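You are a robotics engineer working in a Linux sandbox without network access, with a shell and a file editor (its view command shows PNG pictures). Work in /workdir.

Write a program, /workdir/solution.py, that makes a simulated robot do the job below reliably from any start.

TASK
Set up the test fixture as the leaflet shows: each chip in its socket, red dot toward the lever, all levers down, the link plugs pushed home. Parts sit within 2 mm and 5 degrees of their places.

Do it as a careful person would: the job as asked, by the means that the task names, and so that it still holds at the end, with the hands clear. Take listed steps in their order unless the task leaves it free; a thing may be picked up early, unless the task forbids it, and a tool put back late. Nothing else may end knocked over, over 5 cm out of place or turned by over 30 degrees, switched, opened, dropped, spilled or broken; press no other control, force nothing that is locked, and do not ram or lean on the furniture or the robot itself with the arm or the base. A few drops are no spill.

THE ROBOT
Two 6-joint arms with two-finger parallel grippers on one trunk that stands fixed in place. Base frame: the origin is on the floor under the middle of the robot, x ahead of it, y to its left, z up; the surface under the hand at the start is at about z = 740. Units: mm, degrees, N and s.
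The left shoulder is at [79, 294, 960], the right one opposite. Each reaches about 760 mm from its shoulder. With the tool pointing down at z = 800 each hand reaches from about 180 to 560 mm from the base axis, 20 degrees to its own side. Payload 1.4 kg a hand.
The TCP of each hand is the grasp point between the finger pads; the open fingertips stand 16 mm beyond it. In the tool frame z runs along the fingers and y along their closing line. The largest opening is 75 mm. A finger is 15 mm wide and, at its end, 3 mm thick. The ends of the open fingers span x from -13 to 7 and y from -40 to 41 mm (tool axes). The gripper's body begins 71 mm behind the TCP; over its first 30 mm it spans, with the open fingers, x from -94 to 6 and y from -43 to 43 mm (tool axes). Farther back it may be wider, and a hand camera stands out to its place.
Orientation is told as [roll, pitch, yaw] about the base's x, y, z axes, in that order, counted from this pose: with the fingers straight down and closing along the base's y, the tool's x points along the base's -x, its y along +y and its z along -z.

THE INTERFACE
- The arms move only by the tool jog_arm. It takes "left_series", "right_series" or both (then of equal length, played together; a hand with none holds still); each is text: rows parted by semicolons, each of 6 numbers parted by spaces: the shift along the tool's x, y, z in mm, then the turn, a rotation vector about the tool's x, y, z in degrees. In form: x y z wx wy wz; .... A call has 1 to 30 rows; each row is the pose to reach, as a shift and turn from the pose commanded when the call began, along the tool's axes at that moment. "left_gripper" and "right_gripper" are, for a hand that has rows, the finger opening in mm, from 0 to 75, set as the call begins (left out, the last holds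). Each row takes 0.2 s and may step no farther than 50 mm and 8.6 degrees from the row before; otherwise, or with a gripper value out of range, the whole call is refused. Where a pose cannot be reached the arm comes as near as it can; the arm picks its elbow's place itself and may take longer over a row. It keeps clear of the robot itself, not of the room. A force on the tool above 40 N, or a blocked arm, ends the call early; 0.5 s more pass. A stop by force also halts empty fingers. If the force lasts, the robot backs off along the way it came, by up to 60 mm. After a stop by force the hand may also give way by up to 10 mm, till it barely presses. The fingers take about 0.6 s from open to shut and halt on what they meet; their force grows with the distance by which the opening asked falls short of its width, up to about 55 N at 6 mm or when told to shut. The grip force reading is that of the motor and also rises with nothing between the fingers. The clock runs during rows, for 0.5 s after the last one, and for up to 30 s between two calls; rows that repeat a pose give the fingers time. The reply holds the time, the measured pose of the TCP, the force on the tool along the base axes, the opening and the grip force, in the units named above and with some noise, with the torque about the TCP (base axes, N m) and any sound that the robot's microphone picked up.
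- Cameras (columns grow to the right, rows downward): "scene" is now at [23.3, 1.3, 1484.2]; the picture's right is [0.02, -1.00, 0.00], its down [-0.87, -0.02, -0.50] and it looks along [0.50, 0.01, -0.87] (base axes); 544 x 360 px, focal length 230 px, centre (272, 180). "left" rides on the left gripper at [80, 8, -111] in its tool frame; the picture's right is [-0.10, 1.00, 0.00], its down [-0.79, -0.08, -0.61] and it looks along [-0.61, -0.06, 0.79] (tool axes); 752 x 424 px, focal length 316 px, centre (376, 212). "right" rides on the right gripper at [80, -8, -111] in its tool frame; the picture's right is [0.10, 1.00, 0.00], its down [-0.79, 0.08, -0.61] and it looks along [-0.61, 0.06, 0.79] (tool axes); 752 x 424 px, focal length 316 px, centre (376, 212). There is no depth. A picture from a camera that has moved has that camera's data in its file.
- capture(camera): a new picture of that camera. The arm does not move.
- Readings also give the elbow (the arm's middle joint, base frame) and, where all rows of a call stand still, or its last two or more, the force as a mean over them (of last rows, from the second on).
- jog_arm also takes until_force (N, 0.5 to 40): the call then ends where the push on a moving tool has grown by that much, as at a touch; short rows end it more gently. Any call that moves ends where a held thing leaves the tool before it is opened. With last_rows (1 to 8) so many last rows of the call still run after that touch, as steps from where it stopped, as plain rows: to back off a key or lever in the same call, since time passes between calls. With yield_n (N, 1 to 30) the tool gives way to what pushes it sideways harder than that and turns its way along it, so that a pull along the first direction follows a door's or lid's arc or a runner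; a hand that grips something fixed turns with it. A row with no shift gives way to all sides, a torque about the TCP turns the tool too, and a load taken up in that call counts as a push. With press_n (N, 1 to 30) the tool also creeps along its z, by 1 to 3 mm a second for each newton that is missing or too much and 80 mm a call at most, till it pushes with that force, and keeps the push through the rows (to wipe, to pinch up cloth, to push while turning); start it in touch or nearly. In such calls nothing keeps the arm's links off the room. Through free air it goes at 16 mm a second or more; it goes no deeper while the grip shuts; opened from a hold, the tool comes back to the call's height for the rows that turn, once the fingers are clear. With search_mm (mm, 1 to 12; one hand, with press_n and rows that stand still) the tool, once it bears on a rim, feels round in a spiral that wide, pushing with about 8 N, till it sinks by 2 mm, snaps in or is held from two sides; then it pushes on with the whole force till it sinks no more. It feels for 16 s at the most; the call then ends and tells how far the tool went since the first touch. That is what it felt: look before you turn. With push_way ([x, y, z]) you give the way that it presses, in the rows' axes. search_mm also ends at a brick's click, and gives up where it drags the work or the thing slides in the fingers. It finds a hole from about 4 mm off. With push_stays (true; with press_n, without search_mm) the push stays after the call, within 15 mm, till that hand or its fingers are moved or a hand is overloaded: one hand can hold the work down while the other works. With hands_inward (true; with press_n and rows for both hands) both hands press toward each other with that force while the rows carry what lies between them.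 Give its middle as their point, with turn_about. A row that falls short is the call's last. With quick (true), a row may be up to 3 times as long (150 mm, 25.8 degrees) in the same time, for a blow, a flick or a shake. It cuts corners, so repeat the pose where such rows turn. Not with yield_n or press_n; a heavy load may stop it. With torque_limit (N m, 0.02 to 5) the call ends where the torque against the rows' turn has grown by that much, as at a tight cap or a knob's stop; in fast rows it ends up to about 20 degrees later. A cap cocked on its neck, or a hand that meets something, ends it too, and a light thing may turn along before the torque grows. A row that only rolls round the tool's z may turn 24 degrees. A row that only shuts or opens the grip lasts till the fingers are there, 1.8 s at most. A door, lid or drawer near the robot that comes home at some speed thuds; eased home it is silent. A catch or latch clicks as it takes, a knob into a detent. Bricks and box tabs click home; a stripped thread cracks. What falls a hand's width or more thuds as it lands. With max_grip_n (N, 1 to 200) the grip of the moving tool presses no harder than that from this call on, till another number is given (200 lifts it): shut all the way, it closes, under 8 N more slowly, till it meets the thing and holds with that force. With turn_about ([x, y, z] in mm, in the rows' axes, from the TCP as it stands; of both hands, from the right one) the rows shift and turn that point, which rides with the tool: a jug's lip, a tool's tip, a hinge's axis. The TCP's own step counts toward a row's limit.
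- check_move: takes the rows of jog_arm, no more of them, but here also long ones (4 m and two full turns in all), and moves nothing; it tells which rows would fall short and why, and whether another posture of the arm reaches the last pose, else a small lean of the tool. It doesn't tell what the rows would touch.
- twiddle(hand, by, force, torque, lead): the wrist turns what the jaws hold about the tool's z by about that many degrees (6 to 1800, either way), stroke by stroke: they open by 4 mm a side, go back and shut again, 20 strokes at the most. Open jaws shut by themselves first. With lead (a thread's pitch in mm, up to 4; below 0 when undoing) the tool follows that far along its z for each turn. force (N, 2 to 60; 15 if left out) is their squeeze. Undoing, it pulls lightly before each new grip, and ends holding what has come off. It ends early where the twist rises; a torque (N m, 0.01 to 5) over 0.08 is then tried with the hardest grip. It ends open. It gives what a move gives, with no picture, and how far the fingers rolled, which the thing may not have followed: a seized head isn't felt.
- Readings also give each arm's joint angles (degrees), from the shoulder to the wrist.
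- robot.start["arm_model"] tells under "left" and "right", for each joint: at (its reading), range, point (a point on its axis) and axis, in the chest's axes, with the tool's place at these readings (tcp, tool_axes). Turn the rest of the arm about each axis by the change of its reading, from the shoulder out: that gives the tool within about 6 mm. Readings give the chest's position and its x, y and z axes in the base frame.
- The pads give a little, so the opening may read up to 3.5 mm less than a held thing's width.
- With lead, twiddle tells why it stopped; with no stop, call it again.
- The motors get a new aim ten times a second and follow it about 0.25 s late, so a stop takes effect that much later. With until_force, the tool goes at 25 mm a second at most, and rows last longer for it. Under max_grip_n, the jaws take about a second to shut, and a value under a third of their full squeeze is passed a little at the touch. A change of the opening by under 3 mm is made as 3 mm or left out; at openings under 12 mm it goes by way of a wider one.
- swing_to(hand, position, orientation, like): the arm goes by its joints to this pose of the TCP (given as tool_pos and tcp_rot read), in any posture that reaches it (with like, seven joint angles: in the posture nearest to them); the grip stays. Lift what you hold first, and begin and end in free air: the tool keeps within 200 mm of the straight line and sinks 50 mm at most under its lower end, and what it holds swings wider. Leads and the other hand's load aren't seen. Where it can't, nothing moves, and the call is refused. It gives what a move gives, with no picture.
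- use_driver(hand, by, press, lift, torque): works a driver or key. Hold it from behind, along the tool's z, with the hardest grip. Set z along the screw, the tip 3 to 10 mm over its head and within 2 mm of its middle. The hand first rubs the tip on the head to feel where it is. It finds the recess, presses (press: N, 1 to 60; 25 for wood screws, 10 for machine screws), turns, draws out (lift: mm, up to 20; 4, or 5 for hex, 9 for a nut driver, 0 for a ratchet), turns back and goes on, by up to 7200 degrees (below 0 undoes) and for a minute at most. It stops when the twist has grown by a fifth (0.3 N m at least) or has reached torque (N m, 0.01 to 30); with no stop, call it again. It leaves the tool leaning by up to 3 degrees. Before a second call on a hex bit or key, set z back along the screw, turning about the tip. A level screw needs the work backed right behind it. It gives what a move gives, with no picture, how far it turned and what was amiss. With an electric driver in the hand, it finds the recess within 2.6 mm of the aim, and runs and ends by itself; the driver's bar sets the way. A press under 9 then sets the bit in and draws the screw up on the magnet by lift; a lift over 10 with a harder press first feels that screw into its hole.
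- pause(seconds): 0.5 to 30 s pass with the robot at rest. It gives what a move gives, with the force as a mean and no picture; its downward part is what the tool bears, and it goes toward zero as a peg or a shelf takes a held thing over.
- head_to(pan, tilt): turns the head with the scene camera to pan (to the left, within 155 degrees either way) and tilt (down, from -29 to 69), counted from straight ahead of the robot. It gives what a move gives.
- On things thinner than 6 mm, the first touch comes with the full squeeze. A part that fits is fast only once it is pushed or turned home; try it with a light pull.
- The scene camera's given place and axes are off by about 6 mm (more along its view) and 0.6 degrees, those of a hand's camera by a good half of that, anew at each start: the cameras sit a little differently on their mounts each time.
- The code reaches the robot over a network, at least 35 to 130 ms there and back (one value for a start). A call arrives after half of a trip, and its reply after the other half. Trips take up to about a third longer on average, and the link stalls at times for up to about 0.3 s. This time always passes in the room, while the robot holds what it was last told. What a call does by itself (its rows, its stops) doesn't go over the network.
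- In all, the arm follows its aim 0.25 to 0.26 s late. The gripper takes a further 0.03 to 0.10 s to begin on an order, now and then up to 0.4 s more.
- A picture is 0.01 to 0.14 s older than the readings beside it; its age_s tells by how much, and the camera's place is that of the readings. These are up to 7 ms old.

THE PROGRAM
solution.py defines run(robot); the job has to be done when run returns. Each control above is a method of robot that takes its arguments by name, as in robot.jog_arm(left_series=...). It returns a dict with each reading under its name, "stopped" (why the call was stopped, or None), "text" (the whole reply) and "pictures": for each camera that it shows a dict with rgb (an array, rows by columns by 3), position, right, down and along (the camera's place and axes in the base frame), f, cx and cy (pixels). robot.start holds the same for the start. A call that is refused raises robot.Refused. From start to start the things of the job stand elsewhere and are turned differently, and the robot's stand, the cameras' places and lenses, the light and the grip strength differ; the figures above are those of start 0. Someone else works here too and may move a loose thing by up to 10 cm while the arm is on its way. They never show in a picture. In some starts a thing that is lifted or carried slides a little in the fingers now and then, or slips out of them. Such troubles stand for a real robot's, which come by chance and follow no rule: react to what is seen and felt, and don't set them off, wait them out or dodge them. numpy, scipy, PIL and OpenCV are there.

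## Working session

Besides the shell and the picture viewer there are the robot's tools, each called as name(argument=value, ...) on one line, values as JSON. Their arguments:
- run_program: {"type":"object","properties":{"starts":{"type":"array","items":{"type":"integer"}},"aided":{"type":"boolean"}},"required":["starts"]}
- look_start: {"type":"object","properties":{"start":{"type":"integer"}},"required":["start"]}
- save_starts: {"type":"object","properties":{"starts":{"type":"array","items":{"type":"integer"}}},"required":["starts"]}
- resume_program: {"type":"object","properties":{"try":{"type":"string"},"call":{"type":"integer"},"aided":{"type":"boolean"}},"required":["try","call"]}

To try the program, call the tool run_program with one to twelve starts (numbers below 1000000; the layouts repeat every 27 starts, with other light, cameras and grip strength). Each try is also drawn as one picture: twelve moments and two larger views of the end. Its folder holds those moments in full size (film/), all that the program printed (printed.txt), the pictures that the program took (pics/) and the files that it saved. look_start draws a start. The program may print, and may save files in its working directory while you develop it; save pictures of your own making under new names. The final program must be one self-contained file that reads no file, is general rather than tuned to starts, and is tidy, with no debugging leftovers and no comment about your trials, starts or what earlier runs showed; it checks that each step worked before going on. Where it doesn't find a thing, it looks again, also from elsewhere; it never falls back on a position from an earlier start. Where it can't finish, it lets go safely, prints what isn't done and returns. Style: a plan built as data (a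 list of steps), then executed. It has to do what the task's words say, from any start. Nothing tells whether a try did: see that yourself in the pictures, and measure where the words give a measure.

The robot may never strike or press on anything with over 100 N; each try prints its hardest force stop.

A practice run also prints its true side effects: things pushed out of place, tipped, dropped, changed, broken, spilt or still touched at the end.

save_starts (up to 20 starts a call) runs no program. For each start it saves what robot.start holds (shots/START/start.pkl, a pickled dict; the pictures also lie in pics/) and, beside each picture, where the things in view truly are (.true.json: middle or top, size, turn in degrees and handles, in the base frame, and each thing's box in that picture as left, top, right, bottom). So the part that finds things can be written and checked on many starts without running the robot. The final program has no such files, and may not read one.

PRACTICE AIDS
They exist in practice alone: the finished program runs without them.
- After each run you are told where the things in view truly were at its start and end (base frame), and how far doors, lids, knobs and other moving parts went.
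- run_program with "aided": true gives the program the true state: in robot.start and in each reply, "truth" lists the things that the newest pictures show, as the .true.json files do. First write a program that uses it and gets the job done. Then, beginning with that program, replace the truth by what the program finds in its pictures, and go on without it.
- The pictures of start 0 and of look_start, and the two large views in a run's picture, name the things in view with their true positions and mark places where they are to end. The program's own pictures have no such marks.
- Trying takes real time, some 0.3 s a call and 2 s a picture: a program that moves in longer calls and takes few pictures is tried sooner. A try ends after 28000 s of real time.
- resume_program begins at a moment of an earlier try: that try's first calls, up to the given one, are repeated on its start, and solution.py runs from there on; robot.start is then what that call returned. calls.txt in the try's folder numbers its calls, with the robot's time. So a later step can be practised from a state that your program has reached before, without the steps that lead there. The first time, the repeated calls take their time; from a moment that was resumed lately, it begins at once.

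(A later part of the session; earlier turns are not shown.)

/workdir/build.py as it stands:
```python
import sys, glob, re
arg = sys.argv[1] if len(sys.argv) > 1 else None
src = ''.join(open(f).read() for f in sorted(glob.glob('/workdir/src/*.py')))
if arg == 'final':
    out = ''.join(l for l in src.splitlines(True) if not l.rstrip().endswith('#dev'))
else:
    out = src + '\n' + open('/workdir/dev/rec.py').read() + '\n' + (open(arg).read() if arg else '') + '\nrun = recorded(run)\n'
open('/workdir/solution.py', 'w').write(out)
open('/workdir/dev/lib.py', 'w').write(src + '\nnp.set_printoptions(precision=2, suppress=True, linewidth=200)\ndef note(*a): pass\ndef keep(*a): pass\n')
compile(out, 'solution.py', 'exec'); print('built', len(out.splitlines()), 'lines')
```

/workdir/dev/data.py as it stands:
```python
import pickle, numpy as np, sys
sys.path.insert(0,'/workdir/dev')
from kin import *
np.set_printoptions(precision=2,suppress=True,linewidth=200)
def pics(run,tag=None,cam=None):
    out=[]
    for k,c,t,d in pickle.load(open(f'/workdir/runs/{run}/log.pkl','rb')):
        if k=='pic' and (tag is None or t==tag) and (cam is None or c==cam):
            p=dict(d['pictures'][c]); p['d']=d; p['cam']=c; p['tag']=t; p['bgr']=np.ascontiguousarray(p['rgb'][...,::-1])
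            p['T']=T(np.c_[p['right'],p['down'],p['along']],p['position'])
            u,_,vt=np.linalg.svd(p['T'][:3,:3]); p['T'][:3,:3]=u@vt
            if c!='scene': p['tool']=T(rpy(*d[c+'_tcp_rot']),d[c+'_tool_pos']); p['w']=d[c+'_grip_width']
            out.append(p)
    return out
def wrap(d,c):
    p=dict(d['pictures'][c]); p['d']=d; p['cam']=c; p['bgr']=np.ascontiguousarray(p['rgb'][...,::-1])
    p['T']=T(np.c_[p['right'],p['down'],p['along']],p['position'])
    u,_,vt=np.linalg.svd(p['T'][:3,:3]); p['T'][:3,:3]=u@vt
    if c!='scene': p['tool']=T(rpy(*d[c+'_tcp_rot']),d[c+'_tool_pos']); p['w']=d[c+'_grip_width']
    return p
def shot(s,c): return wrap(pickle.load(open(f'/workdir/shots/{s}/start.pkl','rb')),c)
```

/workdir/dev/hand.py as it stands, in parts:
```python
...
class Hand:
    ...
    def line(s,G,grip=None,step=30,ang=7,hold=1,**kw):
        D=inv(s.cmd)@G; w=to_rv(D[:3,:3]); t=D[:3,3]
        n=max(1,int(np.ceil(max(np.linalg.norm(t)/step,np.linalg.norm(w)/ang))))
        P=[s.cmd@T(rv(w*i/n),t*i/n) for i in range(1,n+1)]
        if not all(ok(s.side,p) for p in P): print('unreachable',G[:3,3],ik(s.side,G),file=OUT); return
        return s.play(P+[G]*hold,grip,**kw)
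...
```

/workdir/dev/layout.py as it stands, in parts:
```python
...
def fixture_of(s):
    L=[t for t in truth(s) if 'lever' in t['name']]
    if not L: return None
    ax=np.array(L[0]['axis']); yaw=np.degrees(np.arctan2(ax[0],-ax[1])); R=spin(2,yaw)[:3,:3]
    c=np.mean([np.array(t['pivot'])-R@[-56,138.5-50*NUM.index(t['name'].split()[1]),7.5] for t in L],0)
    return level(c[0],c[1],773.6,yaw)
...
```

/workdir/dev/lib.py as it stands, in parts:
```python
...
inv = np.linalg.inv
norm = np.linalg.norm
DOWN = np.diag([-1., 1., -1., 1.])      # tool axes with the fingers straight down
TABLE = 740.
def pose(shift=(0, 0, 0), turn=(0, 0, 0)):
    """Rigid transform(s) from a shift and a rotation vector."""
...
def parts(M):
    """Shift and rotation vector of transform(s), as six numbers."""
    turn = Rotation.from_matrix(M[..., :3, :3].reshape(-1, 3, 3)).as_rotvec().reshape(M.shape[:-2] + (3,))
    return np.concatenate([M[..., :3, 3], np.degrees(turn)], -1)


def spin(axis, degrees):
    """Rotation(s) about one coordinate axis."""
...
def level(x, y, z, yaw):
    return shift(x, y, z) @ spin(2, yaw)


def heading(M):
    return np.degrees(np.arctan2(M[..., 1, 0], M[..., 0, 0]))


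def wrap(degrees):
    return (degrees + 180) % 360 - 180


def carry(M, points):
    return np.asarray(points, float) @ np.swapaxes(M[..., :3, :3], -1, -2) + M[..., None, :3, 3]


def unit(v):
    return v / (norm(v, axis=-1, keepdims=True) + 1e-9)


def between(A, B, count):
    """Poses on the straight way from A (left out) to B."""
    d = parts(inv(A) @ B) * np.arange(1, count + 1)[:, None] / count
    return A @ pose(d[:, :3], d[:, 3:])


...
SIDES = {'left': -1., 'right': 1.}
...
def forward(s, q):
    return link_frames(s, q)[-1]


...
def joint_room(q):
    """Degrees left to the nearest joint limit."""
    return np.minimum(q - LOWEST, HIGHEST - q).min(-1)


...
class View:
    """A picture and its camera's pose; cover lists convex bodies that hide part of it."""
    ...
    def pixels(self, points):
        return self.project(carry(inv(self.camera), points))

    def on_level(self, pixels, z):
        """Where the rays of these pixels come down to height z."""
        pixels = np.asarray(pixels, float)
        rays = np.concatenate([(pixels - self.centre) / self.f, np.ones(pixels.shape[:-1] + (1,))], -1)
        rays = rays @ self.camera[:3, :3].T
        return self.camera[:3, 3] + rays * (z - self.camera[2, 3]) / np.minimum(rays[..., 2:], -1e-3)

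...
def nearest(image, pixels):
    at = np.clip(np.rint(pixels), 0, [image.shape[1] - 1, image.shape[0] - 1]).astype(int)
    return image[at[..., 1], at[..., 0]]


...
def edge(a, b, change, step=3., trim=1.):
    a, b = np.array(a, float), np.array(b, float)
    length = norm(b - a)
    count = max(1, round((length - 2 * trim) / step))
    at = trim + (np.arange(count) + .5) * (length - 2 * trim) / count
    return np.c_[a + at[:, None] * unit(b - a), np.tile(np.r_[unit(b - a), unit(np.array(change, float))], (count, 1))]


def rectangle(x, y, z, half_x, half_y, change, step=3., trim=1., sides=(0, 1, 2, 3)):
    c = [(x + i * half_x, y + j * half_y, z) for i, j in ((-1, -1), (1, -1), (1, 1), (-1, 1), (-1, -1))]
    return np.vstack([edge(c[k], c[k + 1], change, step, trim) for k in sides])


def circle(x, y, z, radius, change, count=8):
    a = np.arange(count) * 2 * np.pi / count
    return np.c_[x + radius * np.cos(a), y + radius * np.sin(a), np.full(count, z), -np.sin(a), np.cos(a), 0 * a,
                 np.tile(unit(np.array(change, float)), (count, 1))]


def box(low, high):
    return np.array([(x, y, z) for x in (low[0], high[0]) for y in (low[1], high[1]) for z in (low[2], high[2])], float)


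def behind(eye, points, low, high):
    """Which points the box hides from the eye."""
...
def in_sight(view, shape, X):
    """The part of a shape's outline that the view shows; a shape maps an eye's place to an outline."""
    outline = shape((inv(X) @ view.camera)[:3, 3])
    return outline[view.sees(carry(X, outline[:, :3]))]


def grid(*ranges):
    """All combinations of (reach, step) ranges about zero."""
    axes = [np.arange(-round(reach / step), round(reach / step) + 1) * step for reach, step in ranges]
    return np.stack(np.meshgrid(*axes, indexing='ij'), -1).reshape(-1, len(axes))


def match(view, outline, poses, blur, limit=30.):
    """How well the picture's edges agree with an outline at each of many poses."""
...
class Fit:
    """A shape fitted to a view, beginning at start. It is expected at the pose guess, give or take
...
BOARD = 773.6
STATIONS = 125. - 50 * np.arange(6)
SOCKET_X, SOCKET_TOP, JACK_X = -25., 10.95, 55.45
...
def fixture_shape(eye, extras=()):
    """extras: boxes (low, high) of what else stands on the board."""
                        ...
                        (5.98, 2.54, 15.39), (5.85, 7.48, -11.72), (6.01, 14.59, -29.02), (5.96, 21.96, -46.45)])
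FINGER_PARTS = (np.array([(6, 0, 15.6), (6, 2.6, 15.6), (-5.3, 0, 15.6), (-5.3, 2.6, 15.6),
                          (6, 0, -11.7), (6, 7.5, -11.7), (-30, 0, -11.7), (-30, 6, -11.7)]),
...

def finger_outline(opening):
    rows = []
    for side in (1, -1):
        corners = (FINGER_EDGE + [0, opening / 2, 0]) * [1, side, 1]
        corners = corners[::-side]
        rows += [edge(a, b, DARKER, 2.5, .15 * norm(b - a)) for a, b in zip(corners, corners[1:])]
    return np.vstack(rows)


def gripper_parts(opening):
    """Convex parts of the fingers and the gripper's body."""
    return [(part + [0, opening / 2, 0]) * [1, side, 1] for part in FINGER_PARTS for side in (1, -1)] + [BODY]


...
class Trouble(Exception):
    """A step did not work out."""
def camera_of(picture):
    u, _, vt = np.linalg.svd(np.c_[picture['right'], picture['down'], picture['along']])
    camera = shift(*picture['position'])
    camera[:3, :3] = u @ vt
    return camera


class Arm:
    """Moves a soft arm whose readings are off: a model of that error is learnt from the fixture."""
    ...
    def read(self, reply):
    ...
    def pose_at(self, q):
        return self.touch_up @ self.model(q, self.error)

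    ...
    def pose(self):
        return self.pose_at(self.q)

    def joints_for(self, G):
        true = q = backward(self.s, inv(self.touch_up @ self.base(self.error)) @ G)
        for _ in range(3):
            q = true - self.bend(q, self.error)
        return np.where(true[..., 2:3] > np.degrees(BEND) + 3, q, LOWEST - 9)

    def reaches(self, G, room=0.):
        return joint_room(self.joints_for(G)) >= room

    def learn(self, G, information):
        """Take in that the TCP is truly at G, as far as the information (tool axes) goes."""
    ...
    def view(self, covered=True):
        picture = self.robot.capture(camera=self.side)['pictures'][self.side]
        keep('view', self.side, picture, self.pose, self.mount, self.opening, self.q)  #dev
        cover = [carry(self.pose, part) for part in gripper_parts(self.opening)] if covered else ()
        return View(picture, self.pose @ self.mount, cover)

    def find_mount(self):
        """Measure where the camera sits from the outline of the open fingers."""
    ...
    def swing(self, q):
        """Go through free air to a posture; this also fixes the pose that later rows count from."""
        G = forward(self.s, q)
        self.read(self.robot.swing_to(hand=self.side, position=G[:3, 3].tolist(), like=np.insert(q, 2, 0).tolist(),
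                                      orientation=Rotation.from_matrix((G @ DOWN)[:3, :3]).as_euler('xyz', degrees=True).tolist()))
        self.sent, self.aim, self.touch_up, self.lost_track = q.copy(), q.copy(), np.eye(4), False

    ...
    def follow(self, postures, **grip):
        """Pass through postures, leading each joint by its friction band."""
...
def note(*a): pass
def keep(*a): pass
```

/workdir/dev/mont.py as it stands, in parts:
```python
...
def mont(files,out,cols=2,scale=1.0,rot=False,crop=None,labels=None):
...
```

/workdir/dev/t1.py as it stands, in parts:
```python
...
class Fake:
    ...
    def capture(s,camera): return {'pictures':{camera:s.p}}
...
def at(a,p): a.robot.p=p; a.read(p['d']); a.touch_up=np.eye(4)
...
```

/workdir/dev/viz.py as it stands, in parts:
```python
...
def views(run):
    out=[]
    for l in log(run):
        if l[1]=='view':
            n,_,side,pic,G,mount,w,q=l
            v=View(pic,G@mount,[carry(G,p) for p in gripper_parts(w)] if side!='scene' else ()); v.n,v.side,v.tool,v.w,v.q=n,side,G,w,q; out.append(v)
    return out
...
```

View /workdir/v/a.png

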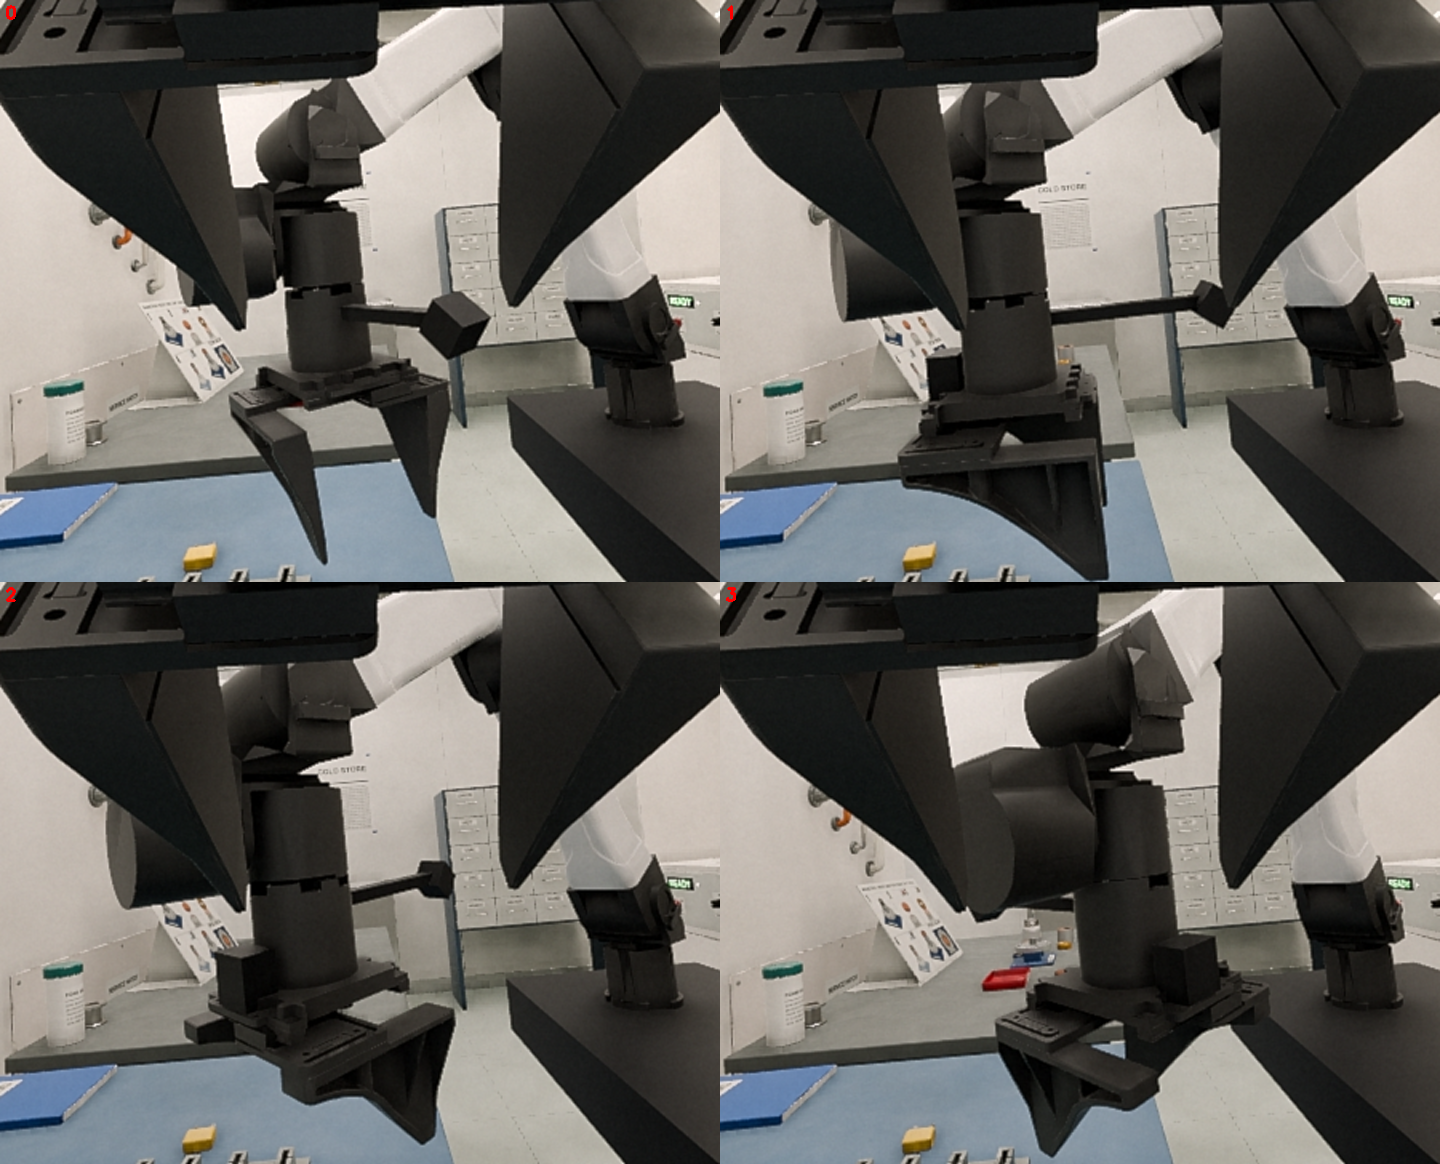

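```bash
cd /workdir/dev && sed -n '1,/a.error)$/p' t1.py | sed 's/; print(side,round.*//' > t2.py && cat >> t2.py <<'E'
ims=[]
for p in [pics('006_start28','hand','left')[i] for i in (1,2)]:
    at(arms['left'],p); arms['right'].read(p['d']); arms['right'].touch_up=np.eye(4); v=arms['left'].view(); G=arms['right'].pose
    s=3.2; im=cv2.resize(np.clip(v.rgb[...,::-1]*1.8,0,255).astype(np.uint8),None,fx=s,fy=s,interpolation=cv2.INTER_CUBIC)
    for part in gripper_parts(75)[:6]+[carry(arms['right'].mount,box((-12.5,-12.5,-25),(12.5,12.5,0)))]:
        U=((v.pixels(carry(G,part))+.5)*s).astype(int)
        for i in range(8):
            for b in (1,2,4):
                if i&b==0: cv2.line(im,tuple(U[i].tolist()),tuple(U[i|b].tolist()),(0,0,255),1)
    ims.append(im[::-1,::-1][650:1356,750:1600])
mont(ims,'/workdir/v/a.png',2)
E
python3 t2.py >/dev/null
```

```text
(no output)
```

View /workdir/v/a.png

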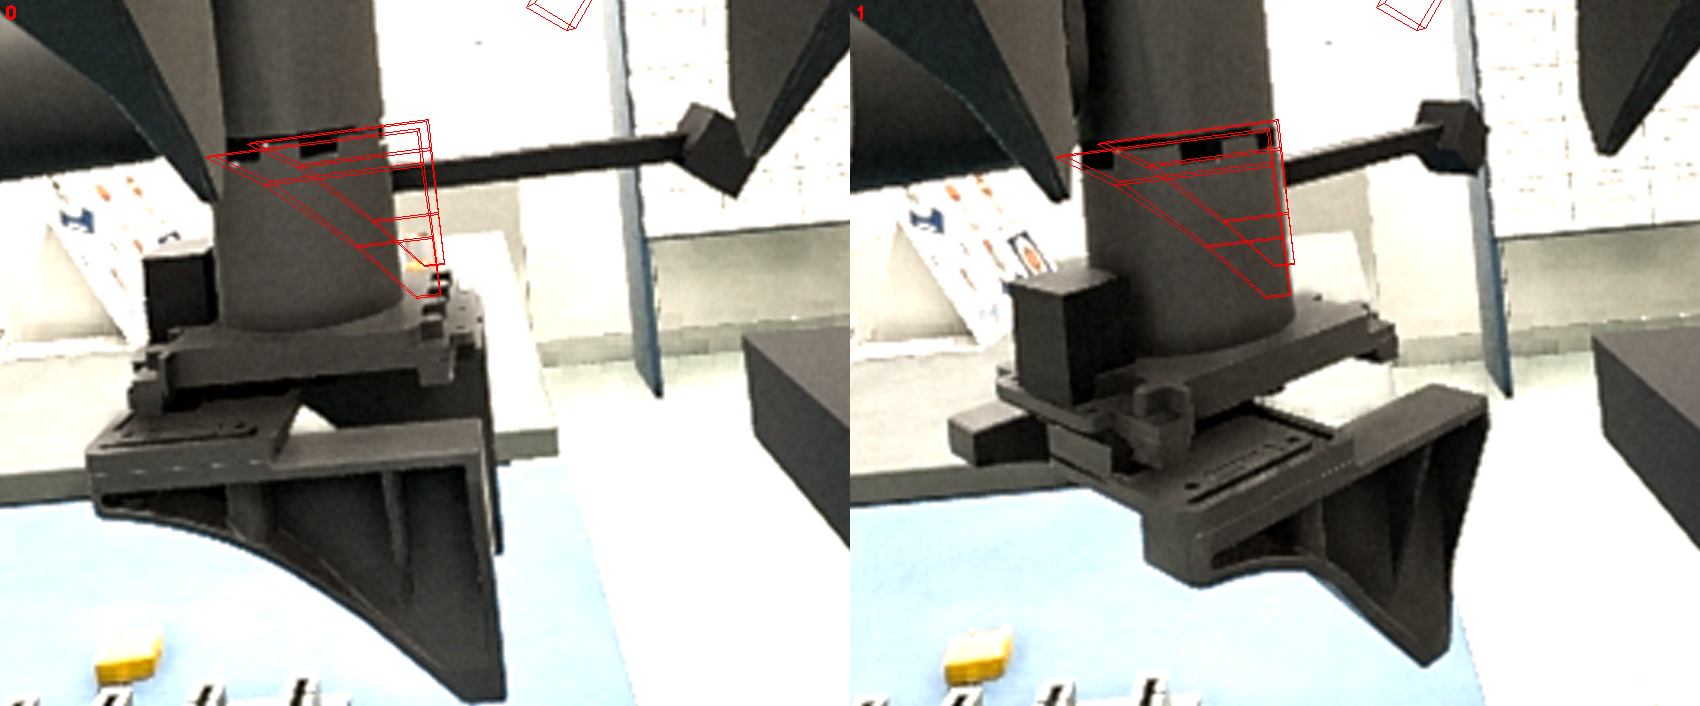

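```bash
cd /workdir/dev && python3 - <<'E'
s=open('t2.py').read()
s=s.replace("for p in [pics('006_start28','hand','left')[i] for i in (1,2)]:","R=[l[3] for l in pickle.load(open('/workdir/runs/006_start28/log.pkl','rb')) if l[0]=='go'][-5:]\nfor p,d in [(pics('006_start28','hand','left')[i],R[i]) for i in (1,2)]:").replace("arms['right'].read(p['d'])","arms['right'].read(d)")
open('t2.py','w').write(s)
E
python3 t2.py >/dev/null
```

```text
(no output)
```

View /workdir/v/a.png

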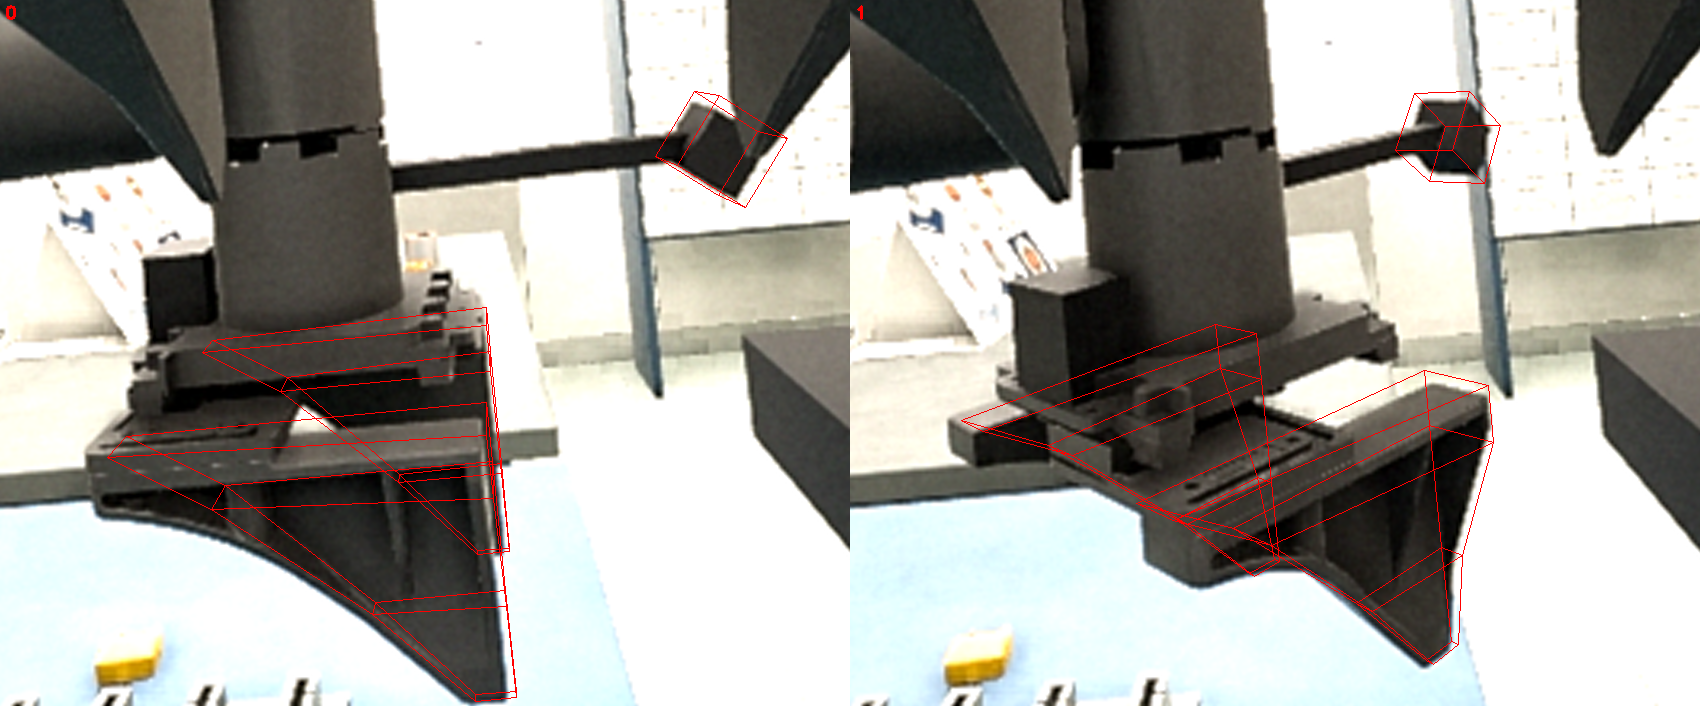

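```bash
cd /workdir
python3 - <<'E'
s=open('src/35_shapes.py').read()
a=s.index('FINGER_PARTS = ('); b=s.index('def finger_outline')
s=s[:a]+'''FINGER_SLICES = ((15.6, -5.3, 2.6), (-11.7, -30, 7.5), (-38, -60, 18), (-47, -95, 23), (-63, -95, 23))     # z, rear x, thickness
BODY = box((-94, -44, -125), (7, 44, -62))
CAMERA = box((-12.5, -12.5, -25), (12.5, 12.5, 0))


'''+s[b:]
a=s.index('    return [(part + [0, opening')
s=s[:a]+'''    return [np.array([(x, side * (opening / 2 + y), z) for z, rear, thick in pair for x in (rear, 6) for y in (0, thick)])
            for pair in zip(FINGER_SLICES, FINGER_SLICES[1:]) for side in (1, -1)] + [BODY]


# Chip frame: the middle of its top, the red dot toward -x.
CHIP_LENGTH, CHIP_WIDTH, CHIP_HEIGHT, DOT_X = 50.9, 15.3, 8., -18.65
CHIP_LOOKS = {'white': ((1, .5, .5), (0, -.3, -1), (0, -1, -1)),      # colour change at the rim, the lid and the dot
              'purple': ((1, -.3, .3), (.5, 1, -.2), (1, 0, -.7)),
              'grey': ((1, .1, .1), (1, 1, 1), (1, -.5, -.5))}


def chip_shape(colour):
    rim, lid, dot = CHIP_LOOKS[colour]
    a, b = CHIP_LENGTH / 2, CHIP_WIDTH / 2
    top = np.vstack([rectangle(0, 0, 0, a, b, rim, 2.5, 1, (0, 2)), rectangle(0, 0, .2, 6.05, 5.65, lid, 2),
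                     circle(DOT_X, 0, 0, 2.9, dot, 12)])

    def shape(eye):
        far, near = -2.3 * (eye[0] > a), -2.3 * (eye[0] < -a)
        return np.vstack([top, edge((a, -b, far), (a, b, far), rim, 1.5), edge((-a, b, near), (-a, 2, near), rim, 1.5),
                          edge((-a, -2, near), (-a, -b, near), rim, 1.5)])
    return shape


# Plug frame: the middle of the face with the pins, which point along -z and stand apart in y.
PLUG_THICK, PLUG_WIDE, PLUG_TALL, PIN_LENGTH, PIN_Y, ROUNDING = 13., 30., 26., 16., 9.5, 2.5
PLUG_LOOKS = {'red': (1, -.6, -.6), 'yellow': (1, .4, -1), 'blue': (-1, -.6, 1), 'white': (1, .6, .3)}


def plug_shape(colour):
    middle = np.array([0, 0, PLUG_TALL / 2])
    core = np.array([PLUG_THICK, PLUG_WIDE, PLUG_TALL]) / 2 - ROUNDING

    def rim(a, b, radius, side, eye, change, step):
        """The edge in sight of a rod from a to b, on one side of it."""
        outward = side * unit(np.cross(b - a, eye - (a + b) / 2))
        return outward, edge(*(np.array([a, b])[::side] + radius * outward), change, step, .3)

    def shape(eye):
        body, pins = [], []
        for axis in range(3):
            along = np.eye(3)[axis] * core
            for corner in box(-core, core)[box(-core, core)[:, axis] > 0] - along:
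                for side in (1, -1):
                    outward, rows = rim(middle + corner - along, middle + corner + along, ROUNDING, side, eye, PLUG_LOOKS[colour], 2)
                    if (outward * corner > -1e-6).all():
                        body.append(rows)
        for y in (-PIN_Y, PIN_Y):
            pins += [rim(np.array([0, y, -1.]), np.array([0, y, -13.]), 1.8, side, eye, (1, .5, .3), 2)[1] for side in (1, -1)]
        body, pins = np.vstack(body), np.vstack(pins)
        for y in (-PIN_Y, PIN_Y):
            body = body[~behind(eye, body[:, :3], (-2.5, y - 2.5, -PIN_LENGTH), (2.5, y + 2.5, 0))]
        return np.vstack([body, pins[~behind(eye, pins[:, :3], middle - core - ROUNDING, middle + core + ROUNDING)]])
    return shape


'''
open('src/35_shapes.py','w').write(s)
E
cat > src/50_bench.py <<'E'
# ---------------------------------------------------------------- the bench: what stands where

CELL, CORNER, CELLS = 2., np.array([-100., -900.]), (560, 900)
PARKED = np.array([-25., -5, 100, 70, 90, 0])


def cells_of(points):
    return (points[..., 1::-1] - CORNER[::-1]) / CELL


def hand_points(arm, opening):
    """Points spread over the hand, and which of them belong to the fingertips."""
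    steps = np.linspace(0, 1, 9)[:, None, None, None]
    solids = gripper_parts(opening) + [carry(arm.mount, CAMERA), np.array([(0, 0, -112), carry(arm.mount, [(0, 0, -12)])[0]])]
    points = np.vstack([(c[:, None] + steps * (c - c[:, None])).reshape(-1, 3) for c in solids])
    corners = np.vstack(solids)
    spacing = np.where(points[:, 2:] > -12, 3., 11.)
    points = np.vstack([corners, points[np.unique(np.floor(points / spacing) + spacing / 100, axis=0, return_index=True)[1]]])
    return points, points[:, 2] > -12


class Heights:
    """How high things stand all over the table."""

    def __init__(self, ground):
        self.tight = ground.copy()
        self.wide = None

    def add(self, X, low, high):
        corners = carry(X, box(low, high))
        hull = cv2.convexHull(np.rint(cells_of(corners) * 16).astype(np.int32))
        (u, v), (w, h) = np.maximum(hull[:, 0].min(0) // 16 - 1, 0), np.ptp(hull[:, 0], axis=0) // 16 + 4
        window = self.tight[v:v + h, u:u + w]
        if window.size:
            patch = cv2.fillConvexPoly(np.zeros_like(window), hull - np.int32([16 * u, 16 * v]), float(corners[:, 2].max()), 8, 4)
            np.maximum(window, patch, out=window)

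    def under(self, points):
        return nearest(self.tight, cells_of(points))

    def clearance(self, G, hand):
        """Height of the fingertips, and of the rest of the hand, over whatever is below them."""
        if self.wide is None:
            self.wide = cv2.dilate(self.tight, cv2.getStructuringElement(cv2.MORPH_ELLIPSE, (7, 7)))
        points, tips = hand
        P, Q = carry(G, points[tips]), carry(G, points[~tips])
        return (P[..., 2] - self.under(P)).min(-1), (Q[..., 2] - nearest(self.wide, cells_of(Q))).min(-1)


def blobs(mask, least):
    """Pixel lists of a mask's connected parts, the largest first."""
    count, labels, stats, _ = cv2.connectedComponentsWithStats(mask.astype(np.uint8))
    found = []
    for k in 1 + np.argsort(-stats[1:, 4]):
        x, y, w, h, area = stats[k]
        if area >= least:
            found.append(np.argwhere(labels[y:y + h, x:x + w] == k)[:, ::-1] + [x, y])
    return found


def spot_fixture(view):
    """The fixture's pose in a picture from afar, or None."""
    r, g, b = np.moveaxis(view.soft + 8, 2, 0)
    green = (g > 1.25 * r) & (g > 1.06 * b) & (g > 35)
    fits = []
    for blob in blobs(cv2.morphologyEx(green.astype(np.uint8), cv2.MORPH_CLOSE, np.ones((5, 5))), 300)[:4]:
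        (x, y), (a, b), angle = cv2.minAreaRect(view.on_level(blob, BOARD)[:, :2].astype(np.float32))
        if not (120 < min(a, b) < 230 and 230 < max(a, b) < 380):
            continue
        yaw = angle + 90 * (a > b)
        guess = level(x, y, BOARD, yaw + 180 * (abs(wrap(yaw - np.degrees(np.arctan2(y, x)))) > 90))
        tries = grid((15, 3), (36, 3), (6, 1.5))
        poses = guess @ pose(tries * [1, 1, 0], tries * [0, 0, 1])
        best = poses[match(view, in_sight(view, fixture_shape, guess)[::2], poses, 1.).argmax()]
        fits.append(Fit(view, fixture_shape, best, (10, 10, 5, .5, .5, 3), reaches=(3, 2, 2)))
        note('fixture', fits[-1].share, fits[-1].pose[:3, 3], heading(fits[-1].pose))  #dev
    best = max(fits, key=lambda fit: fit.share, default=None)
    return level(*best.pose[:2, 3], BOARD, heading(best.pose)) if best and best.share > .45 else None


class Bench:
    def __init__(self, robot):
        self.robot = robot
        self.arms = [Arm(robot, side) for side in SIDES]
        self.fixture = None
        self.ground = np.full(CELLS, TABLE + 25, np.float32)
        self.things, self.levers_down = [], set()

    def on_board(self):
        """Boxes (fixture frame) around the levers and whatever has been put in."""
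        boxes = [((-84, y + 8, 0), (-55, y + 18, 12)) if k in self.levers_down else ((-61, y + 8, 0), (-51, y + 18, 37))
                 for k, y in enumerate(STATIONS)]
        for thing in self.things:
            if thing.home is not None:
                corners = carry(inv(self.fixture) @ thing.pose, box(*thing.bounds))
                boxes.append((corners.min(0), corners.max(0)))
        return boxes

    def heights(self, but=None):
        heights = Heights(self.ground)
        heights.add(self.fixture, (-85, -161, 0), (85, 161, 1))
        for low, high in self.on_board() + [((-61, y - 11.5, 0), (5, y + 11.5, SOCKET_TOP)) for y in STATIONS]:
            heights.add(self.fixture, low, high)
        for thing in self.things:
            if thing is not but and thing.home is None and thing.pose is not None:
                heights.add(thing.pose, *thing.bounds)
        return heights

    # ---- getting about

    def above(self, arm, G, rise):
        """G lifted, and drawn toward the shoulder as far as the reach demands."""
        inward = unit(np.r_[np.array([60, -300 * arm.s]) - G[:2, 3], 0])
        poses = pose(np.arange(0, 60, 3)[:, None] * inward + [0, 0, rise]) @ G
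        room = joint_room(arm.joints_for(poses))
        return poses[(room > 0).argmax() if room.max() > 0 else room.argmax()]

    def travel(self, arm, G, load=None, grip=None):
        """Go to G over the top of everything; load lists points (tool frame) of what the hand holds."""
        for other in self.arms:
            if other is not arm and abs(other.q - PARKED).max() > 5:
                self.park(other)
        self.go(arm, G, load, grip)

    def go(self, arm, G, load=None, grip=None):
        points, tips = hand_points(arm, max(arm.opening, grip or 0))
        if load is not None:
            points, tips = np.vstack([points, load]), np.r_[tips, np.zeros(len(load), bool)]
        heights, here = self.heights(), arm.pose

        def gap(poses):
            return np.minimum(*heights.clearance(poses, (points, tips)))

        for margin in (25, 45, 70, 100, 140):
            ends = [self.above(arm, X, np.clip(margin - gap(X), 0, margin + 30)) for X in (here, G)]
            a, b = arm.joints_for(np.array(ends))
            path = a + (b - a) * np.linspace(0, 1, 25)[:, None]
            if min(joint_room(a), joint_room(b)) > -4 and gap(arm.pose_at(path)).min() > 16:
                break
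        else:
            raise Trouble(f'the {arm.side} arm finds no clear way')
        moved = arm.pose_at(path)
        length = max(norm(np.diff(moved[:, :3, 3], axis=0), axis=1).sum() / (40 if load is None else 26), abs(b - a).max() / 7)
        ease = (1 - np.cos(np.linspace(0, np.pi, 3 + int(1.5 * length))[1:])) / 2
        rise, fall = (arm.joints_for(between(A, B, int(norm(A[:3, 3] - B[:3, 3]) / 14) + 1)) for A, B in ((here, ends[0]), (ends[1], G)))
        if arm.lost_track:
            arm.follow(rise)
            arm.swing(a)
            rise = rise[-1:]
        if grip is not None and abs(grip - arm.opening) > 2:
            if len(rise) > 1:
                arm.follow(rise)
            arm.follow(np.vstack([a + (b - a) * ease[:, None], fall]), grip=grip, squeeze=200)
        else:
            arm.follow(np.vstack([rise, a + (b - a) * ease[:, None], fall]))
        if abs(b - a).max() > 8:
            arm.touch_up = np.eye(4)

    def park(self, arm):
        self.go(arm, arm.pose_at(PARKED))
        arm.swing(PARKED)

    def vantage(self, arm, point, distance, prefer=(0, 0), spot=(0, -.15)):
        """A pose from which the camera has the point at that distance and spot (tangents) of its picture."""
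        toward = np.degrees(np.arctan2(point[1] + 300 * arm.s, point[0] - 60))
        tries = grid((50, 5), (60, 10))
        poses = spin(2, toward + tries[:, 1]) @ spin(1, -tries[:, 0]) @ DOWN
        poses[:, :3, 3] = point - carry(poses @ arm.mount, [unit(np.r_[spot, 1]) * distance])[:, 0]
        gap = np.minimum(*self.heights().clearance(poses, hand_points(arm, 75)))
        cost = np.where(arm.reaches(poses, 4) & (gap > 30), norm((tries - prefer) * [1, .5], axis=1), np.inf)
        return poses[cost.argmin()] if np.isfinite(cost.min()) else None

    # ---- finding the fixture

    def scene(self, pan):
        self.robot.head_to(pan=pan, tilt=56)
        picture = self.robot.capture(camera='scene')['pictures']['scene']
        keep('view', 'scene', picture, np.eye(4), camera_of(picture), 0, 0)  #dev
        return View(picture, camera_of(picture))

    def sight(self, arm, view):
        """Correct the arm's pose, and the view's, by the fixture in this view."""
        boxes, G = self.on_board(), view.camera @ inv(arm.mount)

        def shape(eye):
            return fixture_shape(eye, boxes)

        fit = Fit(view, shape, self.fixture, (5, 5, 5, 1, 1, 1), G, reaches=(8, 6, 4, 3, 2))
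        outline = in_sight(view, shape, self.fixture)[::3]
        if fit.share < .8 and len(outline) > 60:
            poses = view.camera @ pose(turn=grid((11, .65), (11, .65), (8, 1.6))) @ inv(view.camera) @ self.fixture
            scores = match(view, outline, poses, 3)
            for _ in range(4):
                start = poses[scores.argmax()]
                fit = max(fit, Fit(view, shape, self.fixture, (15, 15, 15, 5, 5, 5), G, start, (8, 6, 4, 3, 2)), key=lambda f: f.share)
                scores[norm(poses[:, :3, 3] - start[:3, 3], axis=1) < 20] = -99
        note('sight', arm.side, fit.share, fit.count, parts(inv(G) @ self.fixture @ inv(fit.pose) @ G))  #dev
        if fit.share < .72 or fit.count < 90:
            return False
        arm.learn(self.fixture @ inv(fit.pose) @ G, fit.information)
        view.camera = arm.pose @ arm.mount
        return True

    def get_bearings(self):
        for arm in self.arms:
            if not arm.find_mount():
                arm.swing(PARKED)
                if not arm.find_mount():
                    raise Trouble(f'the {arm.side} camera does not show its fingers')
            arm.swing(PARKED)
        for pan in (0, 35, -35):
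            self.fixture = spot_fixture(self.scene(pan))
            if self.fixture is not None:
                break
        else:
            raise Trouble('the fixture is not in sight')
        for arm in self.arms:
            arm.hub = self.fixture
            for y, distance, prefer in ((50, 290, (0, 0)), (90, 230, (-10, 40)), (0, 230, (25, -20)), (110, 210, (10, -60))):
                G = self.vantage(arm, carry(self.fixture, [(-10, -arm.s * y, 0)])[0], distance, prefer)
                if G is not None:
                    self.travel(arm, G)
                    self.sight(arm, arm.view())
            if not arm.sightings:
                raise Trouble(f'the {arm.side} camera does not find the fixture')


E
cat > exp/e5.py <<'E'
def run(robot):
    b = Bench(robot); b.get_bearings()
    for arm, pts in zip(b.arms[::-1], ([(-100, -80, 340), (-60, -350, 340), (130, -330, 300), (150, -60, 300)], [(-60, 80, 340), (-20, 290, 340), (-20, 290, 230)])):
        for x, y, d in pts:
            G = b.vantage(arm, carry(b.fixture, [(x, y, -30)])[0], d, (-15, 0)); note('survey', x, y, G is not None)
            if G is not None:
                b.travel(arm, G); b.sight(arm, arm.view())
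    keep('fixture', b.fixture); robot.head_to(pan=150, tilt=-20)
    for arm in b.arms: b.park(arm); arm.swing(np.array([-60., -20, 100, 0, 90, 0]))
E
python3 build.py exp/e5.py; cd dev; python3 - <<'E'
from viz import *
from data import shot
from layout import fixture_of
print(forward(1,PARKED))
for s in range(27):
    p=shot(s,'scene'); F=spot_fixture(View(p,camera_of(p))); T=fixture_of(s)
    print(s,None if F is None or T is None else parts(inv(T)@F)[[0,1,5]],end='; ')
E
```

```text
built 853 lines
[[  -0.88    0.42    0.23  301.05]
 [   0.41    0.91   -0.11 -412.4 ]
 [  -0.26    0.     -0.97 1017.96]
 [   0.      0.      0.      1.  ]]
0 None; 1 [-0.5   0.76 -0.63]; 2 [ 6.75  4.84 -0.39]; 3 [-1.2   1.92  0.4 ]; 4 [-8.39 -9.34 -0.37]; 5 None; 6 [-2.45 -5.4  -0.06]; 7 [ 0.07  8.37 -0.11]; 8 [3.42 9.47 0.01]; 9 None; 10 [-4.97  9.38  0.57]; 11 [-3.62 -9.02 -0.38]; 12 None; 13 [-5.68 -1.91  0.36]; 14 None; 15 [16.37 -1.44  0.06]; 16 None; 17 [4.59 6.67 0.23]; 18 [-6.87  2.21 -0.37]; 19 [-13.01   6.03  -0.55]; 20 [6.53 8.48 0.09]; 21 None; 22 [7.81 6.2  0.17]; 23 [-10.79   0.12  -0.  ]; 24 [ 2.46 -6.48 -0.48]; 25 [11.01 -4.53 -0.48]; 26 [11.38  2.43 -0.17]; 
```

run_program(starts=[25,2])

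```text
start 25: the program ran to its end; ended at 84 s after 44 calls; force stops 0; side effects: none; picture: runs/012_start25/film.png
truly, at the start (base frame, mm): grey chip middle [237.0, 534.0, 755.0], turned -16.0 degrees; purple chip middle [214.0, 458.0, 755.0], turned -16.0 degrees; red link plug middle [324.0, 173.0, 746.0], turned 73.0 degrees; yellow link plug middle [663.0, 154.0, 747.0], turned -139.0 degrees; blue link plug middle [470.0, 431.0, 746.0], turned 122.0 degrees; white link plug middle [465.0, 85.0, 746.0], turned -106.0 degrees; socket one lever middle [273.0, 369.0, 801.0], turned to 0.0 degrees (shut 90.0, open 0.0); socket two lever middle [308.0, 334.0, 801.0], turned to 0.0 degrees (shut 90.0, open 0.0); socket three lever middle [343.0, 299.0, 801.0], turned to 0.0 degrees (shut 90.0, open 0.0); socket four lever middle [379.0, 263.0, 801.0], turned to 0.0 degrees (shut 90.0, open 0.0); chip rest middle [179.0, 510.0, 748.0], turned -16.0 degrees; socket five lever middle [414.0, 228.0, 801.0], turned to 0.0 degrees (shut 90.0, open 0.0); socket six lever middle [449.0, 193.0, 801.0], turned to 0.0 degrees (shut 90.0, open 0.0); leaflet middle [689.0, 461.0, 873.0], turned -57.0 degrees
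truly, at the end (base frame, mm): white chip middle [191.0, 548.0, 755.0], turned -16.0 degrees; purple chip middle [122.0, 485.0, 755.0], turned 164.0 degrees; grey chip middle [237.0, 534.0, 755.0], turned -16.0 degrees; purple chip middle [214.0, 458.0, 755.0], turned -16.0 degrees; white chip middle [168.0, 471.0, 755.0], turned 164.0 degrees; grey chip middle [145.0, 561.0, 755.0], turned -16.0 degrees; blue link plug middle [470.0, 431.0, 746.0], turned 122.0 degrees
truly, parts that move: socket one lever turns from 90 (shut) to 0 (open) degrees: 0 at the start, 0 to 0 on the way, 0 at the end; socket two lever turns from 90 (shut) to 0 (open) degrees: 0 at the start, 0 to 0 on the way, 0 at the end; socket three lever turns from 90 (shut) to 0 (open) degrees: 0 at the start, 0 to 0 on the way, 0 at the end; socket four lever turns from 90 (shut) to 0 (open) degrees: 0 at the start, 0 to 0 on the way, 0 at the end; socket five lever turns from 90 (shut) to 0 (open) degrees: 0 at the start, 0 to 0 on the way, 0 at the end; socket six lever turns from 90 (shut) to 0 (open) degrees: 0 at the start, 0 to 0 on the way, 0 at the end

start 2: the program ran to its end; ended at 91 s after 48 calls; force stops 0; side effects: none; picture: runs/012_start2/film.png
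truly, at the start (base frame, mm): white chip middle [552.0, 134.0, 755.0], turned -73.0 degrees; purple chip middle [461.0, 157.0, 755.0], turned 107.0 degrees; grey chip middle [566.0, 88.0, 755.0], turned -73.0 degrees; purple chip middle [489.0, 65.0, 755.0], turned -73.0 degrees; white chip middle [475.0, 111.0, 755.0], turned 107.0 degrees; grey chip middle [538.0, 180.0, 755.0], turned -73.0 degrees; red link plug middle [345.0, -515.0, 747.0], turned -30.0 degrees; yellow link plug middle [462.0, -392.0, 746.0], turned -166.0 degrees; blue link plug middle [522.0, -603.0, 746.0], turned -27.0 degrees; white link plug middle [396.0, -122.0, 746.0], turned -109.0 degrees; socket six lever middle [454.0, -281.0, 801.0], turned to 0.0 degrees (shut 90.0, open 0.0); socket five lever middle [454.0, -231.0, 801.0], turned to 0.0 degrees (shut 90.0, open 0.0); socket four lever middle [454.0, -182.0, 801.0], turned to 0.0 degrees (shut 90.0, open 0.0); plug holder middle [414.0, -475.0, 751.0], turned -96.0 degrees; socket three lever middle [454.0, -131.0, 801.0], turned to 0.0 degrees (shut 90.0, open 0.0); socket two lever middle [454.0, -82.0, 801.0], turned to 0.0 degrees (shut 90.0, open 0.0)
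truly, at the end (base frame, mm): white chip middle [552.0, 134.0, 755.0], turned -73.0 degrees; purple chip middle [461.0, 157.0, 755.0], turned 107.0 degrees; grey chip middle [566.0, 88.0, 755.0], turned -73.0 degrees; purple chip middle [489.0, 65.0, 755.0], turned -73.0 degrees; white chip middle [475.0, 111.0, 755.0], turned 107.0 degrees; grey chip middle [538.0, 180.0, 755.0], turned -73.0 degrees; white link plug middle [396.0, -122.0, 746.0], turned -109.0 degrees
truly, parts that move: socket six lever turns from 90 (shut) to 0 (open) degrees: 0 at the start, 0 to 0 on the way, 0 at the end; socket five lever turns from 90 (shut) to 0 (open) degrees: 0 at the start, 0 to 0 on the way, 0 at the end; socket four lever turns from 90 (shut) to 0 (open) degrees: 0 at the start, 0 to 0 on the way, 0 at the end; socket three lever turns from 90 (shut) to 0 (open) degrees: 0 at the start, 0 to 0 on the way, 0 at the end; socket two lever turns from 90 (shut) to 0 (open) degrees: 0 at the start, 0 to 0 on the way, 0 at the end; socket one lever turns from 90 (shut) to 0 (open) degrees: 0 at the start, 0 to 0 on the way, 0 at the end
```

```bash
cd /workdir && for d in $(ls -d runs/* | tail -2); do cat $d/out.txt; done
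```

```text
[1] mount left 0.97 [ 1.   -3.2   2.83  0.11 -0.07 -0.15]
[3] mount right 0.96 [ 4.67 -0.55 -2.27  0.04  0.02 -0.06]
[6] fixture 0.82 [ 516.05 -163.58  767.81] -0.25
[8] sight left 0.98 630 [ 2.41 11.48  3.64 -1.56  0.78 -1.8 ]
[10] sight left 0.95 591 [-0.36 -0.61  0.    0.05  0.02  0.06]
[12] sight left 0.96 670 [ 1.91 -0.53 -0.32  0.2   0.33  0.05]
[14] sight left 0.84 612 [-2.03 -1.12 -0.47  0.2   0.2   0.13]
[19] sight right 0.98 732 [-7.69  2.26 -0.43  0.57  1.66 -2.18]
[21] sight right 0.98 487 [-0.88 -1.76 -1.63 -0.47 -0.04 -0.08]
[23] sight right 0.98 732 [-1.07 -0.77  2.05  0.55  0.36 -0.35]
[25] sight right 0.99 546 [ 2.06  1.87  0.06  0.12  0.13 -0.24]
[25] survey -100 -80 True
[27] sight right 0.99 545 [-0.98 -0.83 -0.06  0.1  -0.01  0.07]
[27] survey -60 -350 True
[29] sight right 0.99 346 [-0.51  2.12  2.19 -0.32  0.22 -0.12]
[29] survey 130 -330 True
[31] sight right 0.88 60 [ 0.99 -2.76 -1.23  0.12 -0.52  0.09]
[31] survey 150 -60 True
[33] sight right 0.95 401 [ 1.24 -1.27  0.96  0.2  -0.05  0.11]
[33] survey -60 80 True
[37] sight left 0.96 617 [-2.28  1.03  0.    0.05 -0.14 -0.11]
[37] survey -20 290 True
[39] sight left 0.87 489 [-1.46 -1.92  0.05  0.15 -0.12  0.2 ]
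[39] survey -20 290 True
[41] sight left 0.95 402 [ 0.25  0.   -0.47 -0.17 -0.19  0.08]
[1] mount left 0.99 [-4.94 -0.1   2.3   0.35 -0.37 -0.22]
[3] mount right 0.99 [ 8.04 -0.15 -4.88 -0.05  0.07 -0.02]
[6] fixture 0.81 [423.53 309.35 764.77] 44.53
[8] sight left 0.99 688 [-13.8    0.42   0.64   0.21  -4.52  -0.41]
[10] sight left 0.97 756 [ 0.36 -0.34  1.66 -0.21 -0.55  0.42]
[12] sight left 0.93 627 [ 0.38  1.83 -1.64 -0.16 -0.01  0.32]
[14] sight left 0.89 516 [-0.77 -0.17 -0.58  0.4  -0.12  0.17]
[19] sight right 0.95 683 [  3.17 -18.38   7.61   1.04   2.31   1.01]
[21] sight right 0.9 548 [-2.37  3.3   1.98 -0.33  0.04 -0.16]
[23] sight right 0.86 531 [ 1.94 -2.21  4.97 -0.03  0.46 -0.48]
[25] sight right 0.87 522 [ 0.43  2.1  -0.28 -0.12 -0.15 -0.28]
[25] survey -100 -80 True
[27] sight right 0.97 560 [-0.44 -0.07  0.55 -0.1   0.19  0.35]
[27] survey -60 -350 True
[29] sight right 0.96 433 [ 0.58  2.39  0.93 -0.3  -0.09 -0.15]
[29] survey 130 -330 False
[29] survey 150 -60 False
[29] survey -60 80 True
[33] sight left 0.98 536 [-0.88 -0.82 -0.31  0.13 -0.21 -0.29]
[33] survey -20 290 True
[35] sight left 1.0 594 [-1.99  0.88 -1.63  0.24 -0.21 -0.01]
[35] survey -20 290 True
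[37] sight left 0.92 263 [ 0.59  0.29 -0.85  0.07 -0.14 -0.2 ]
```

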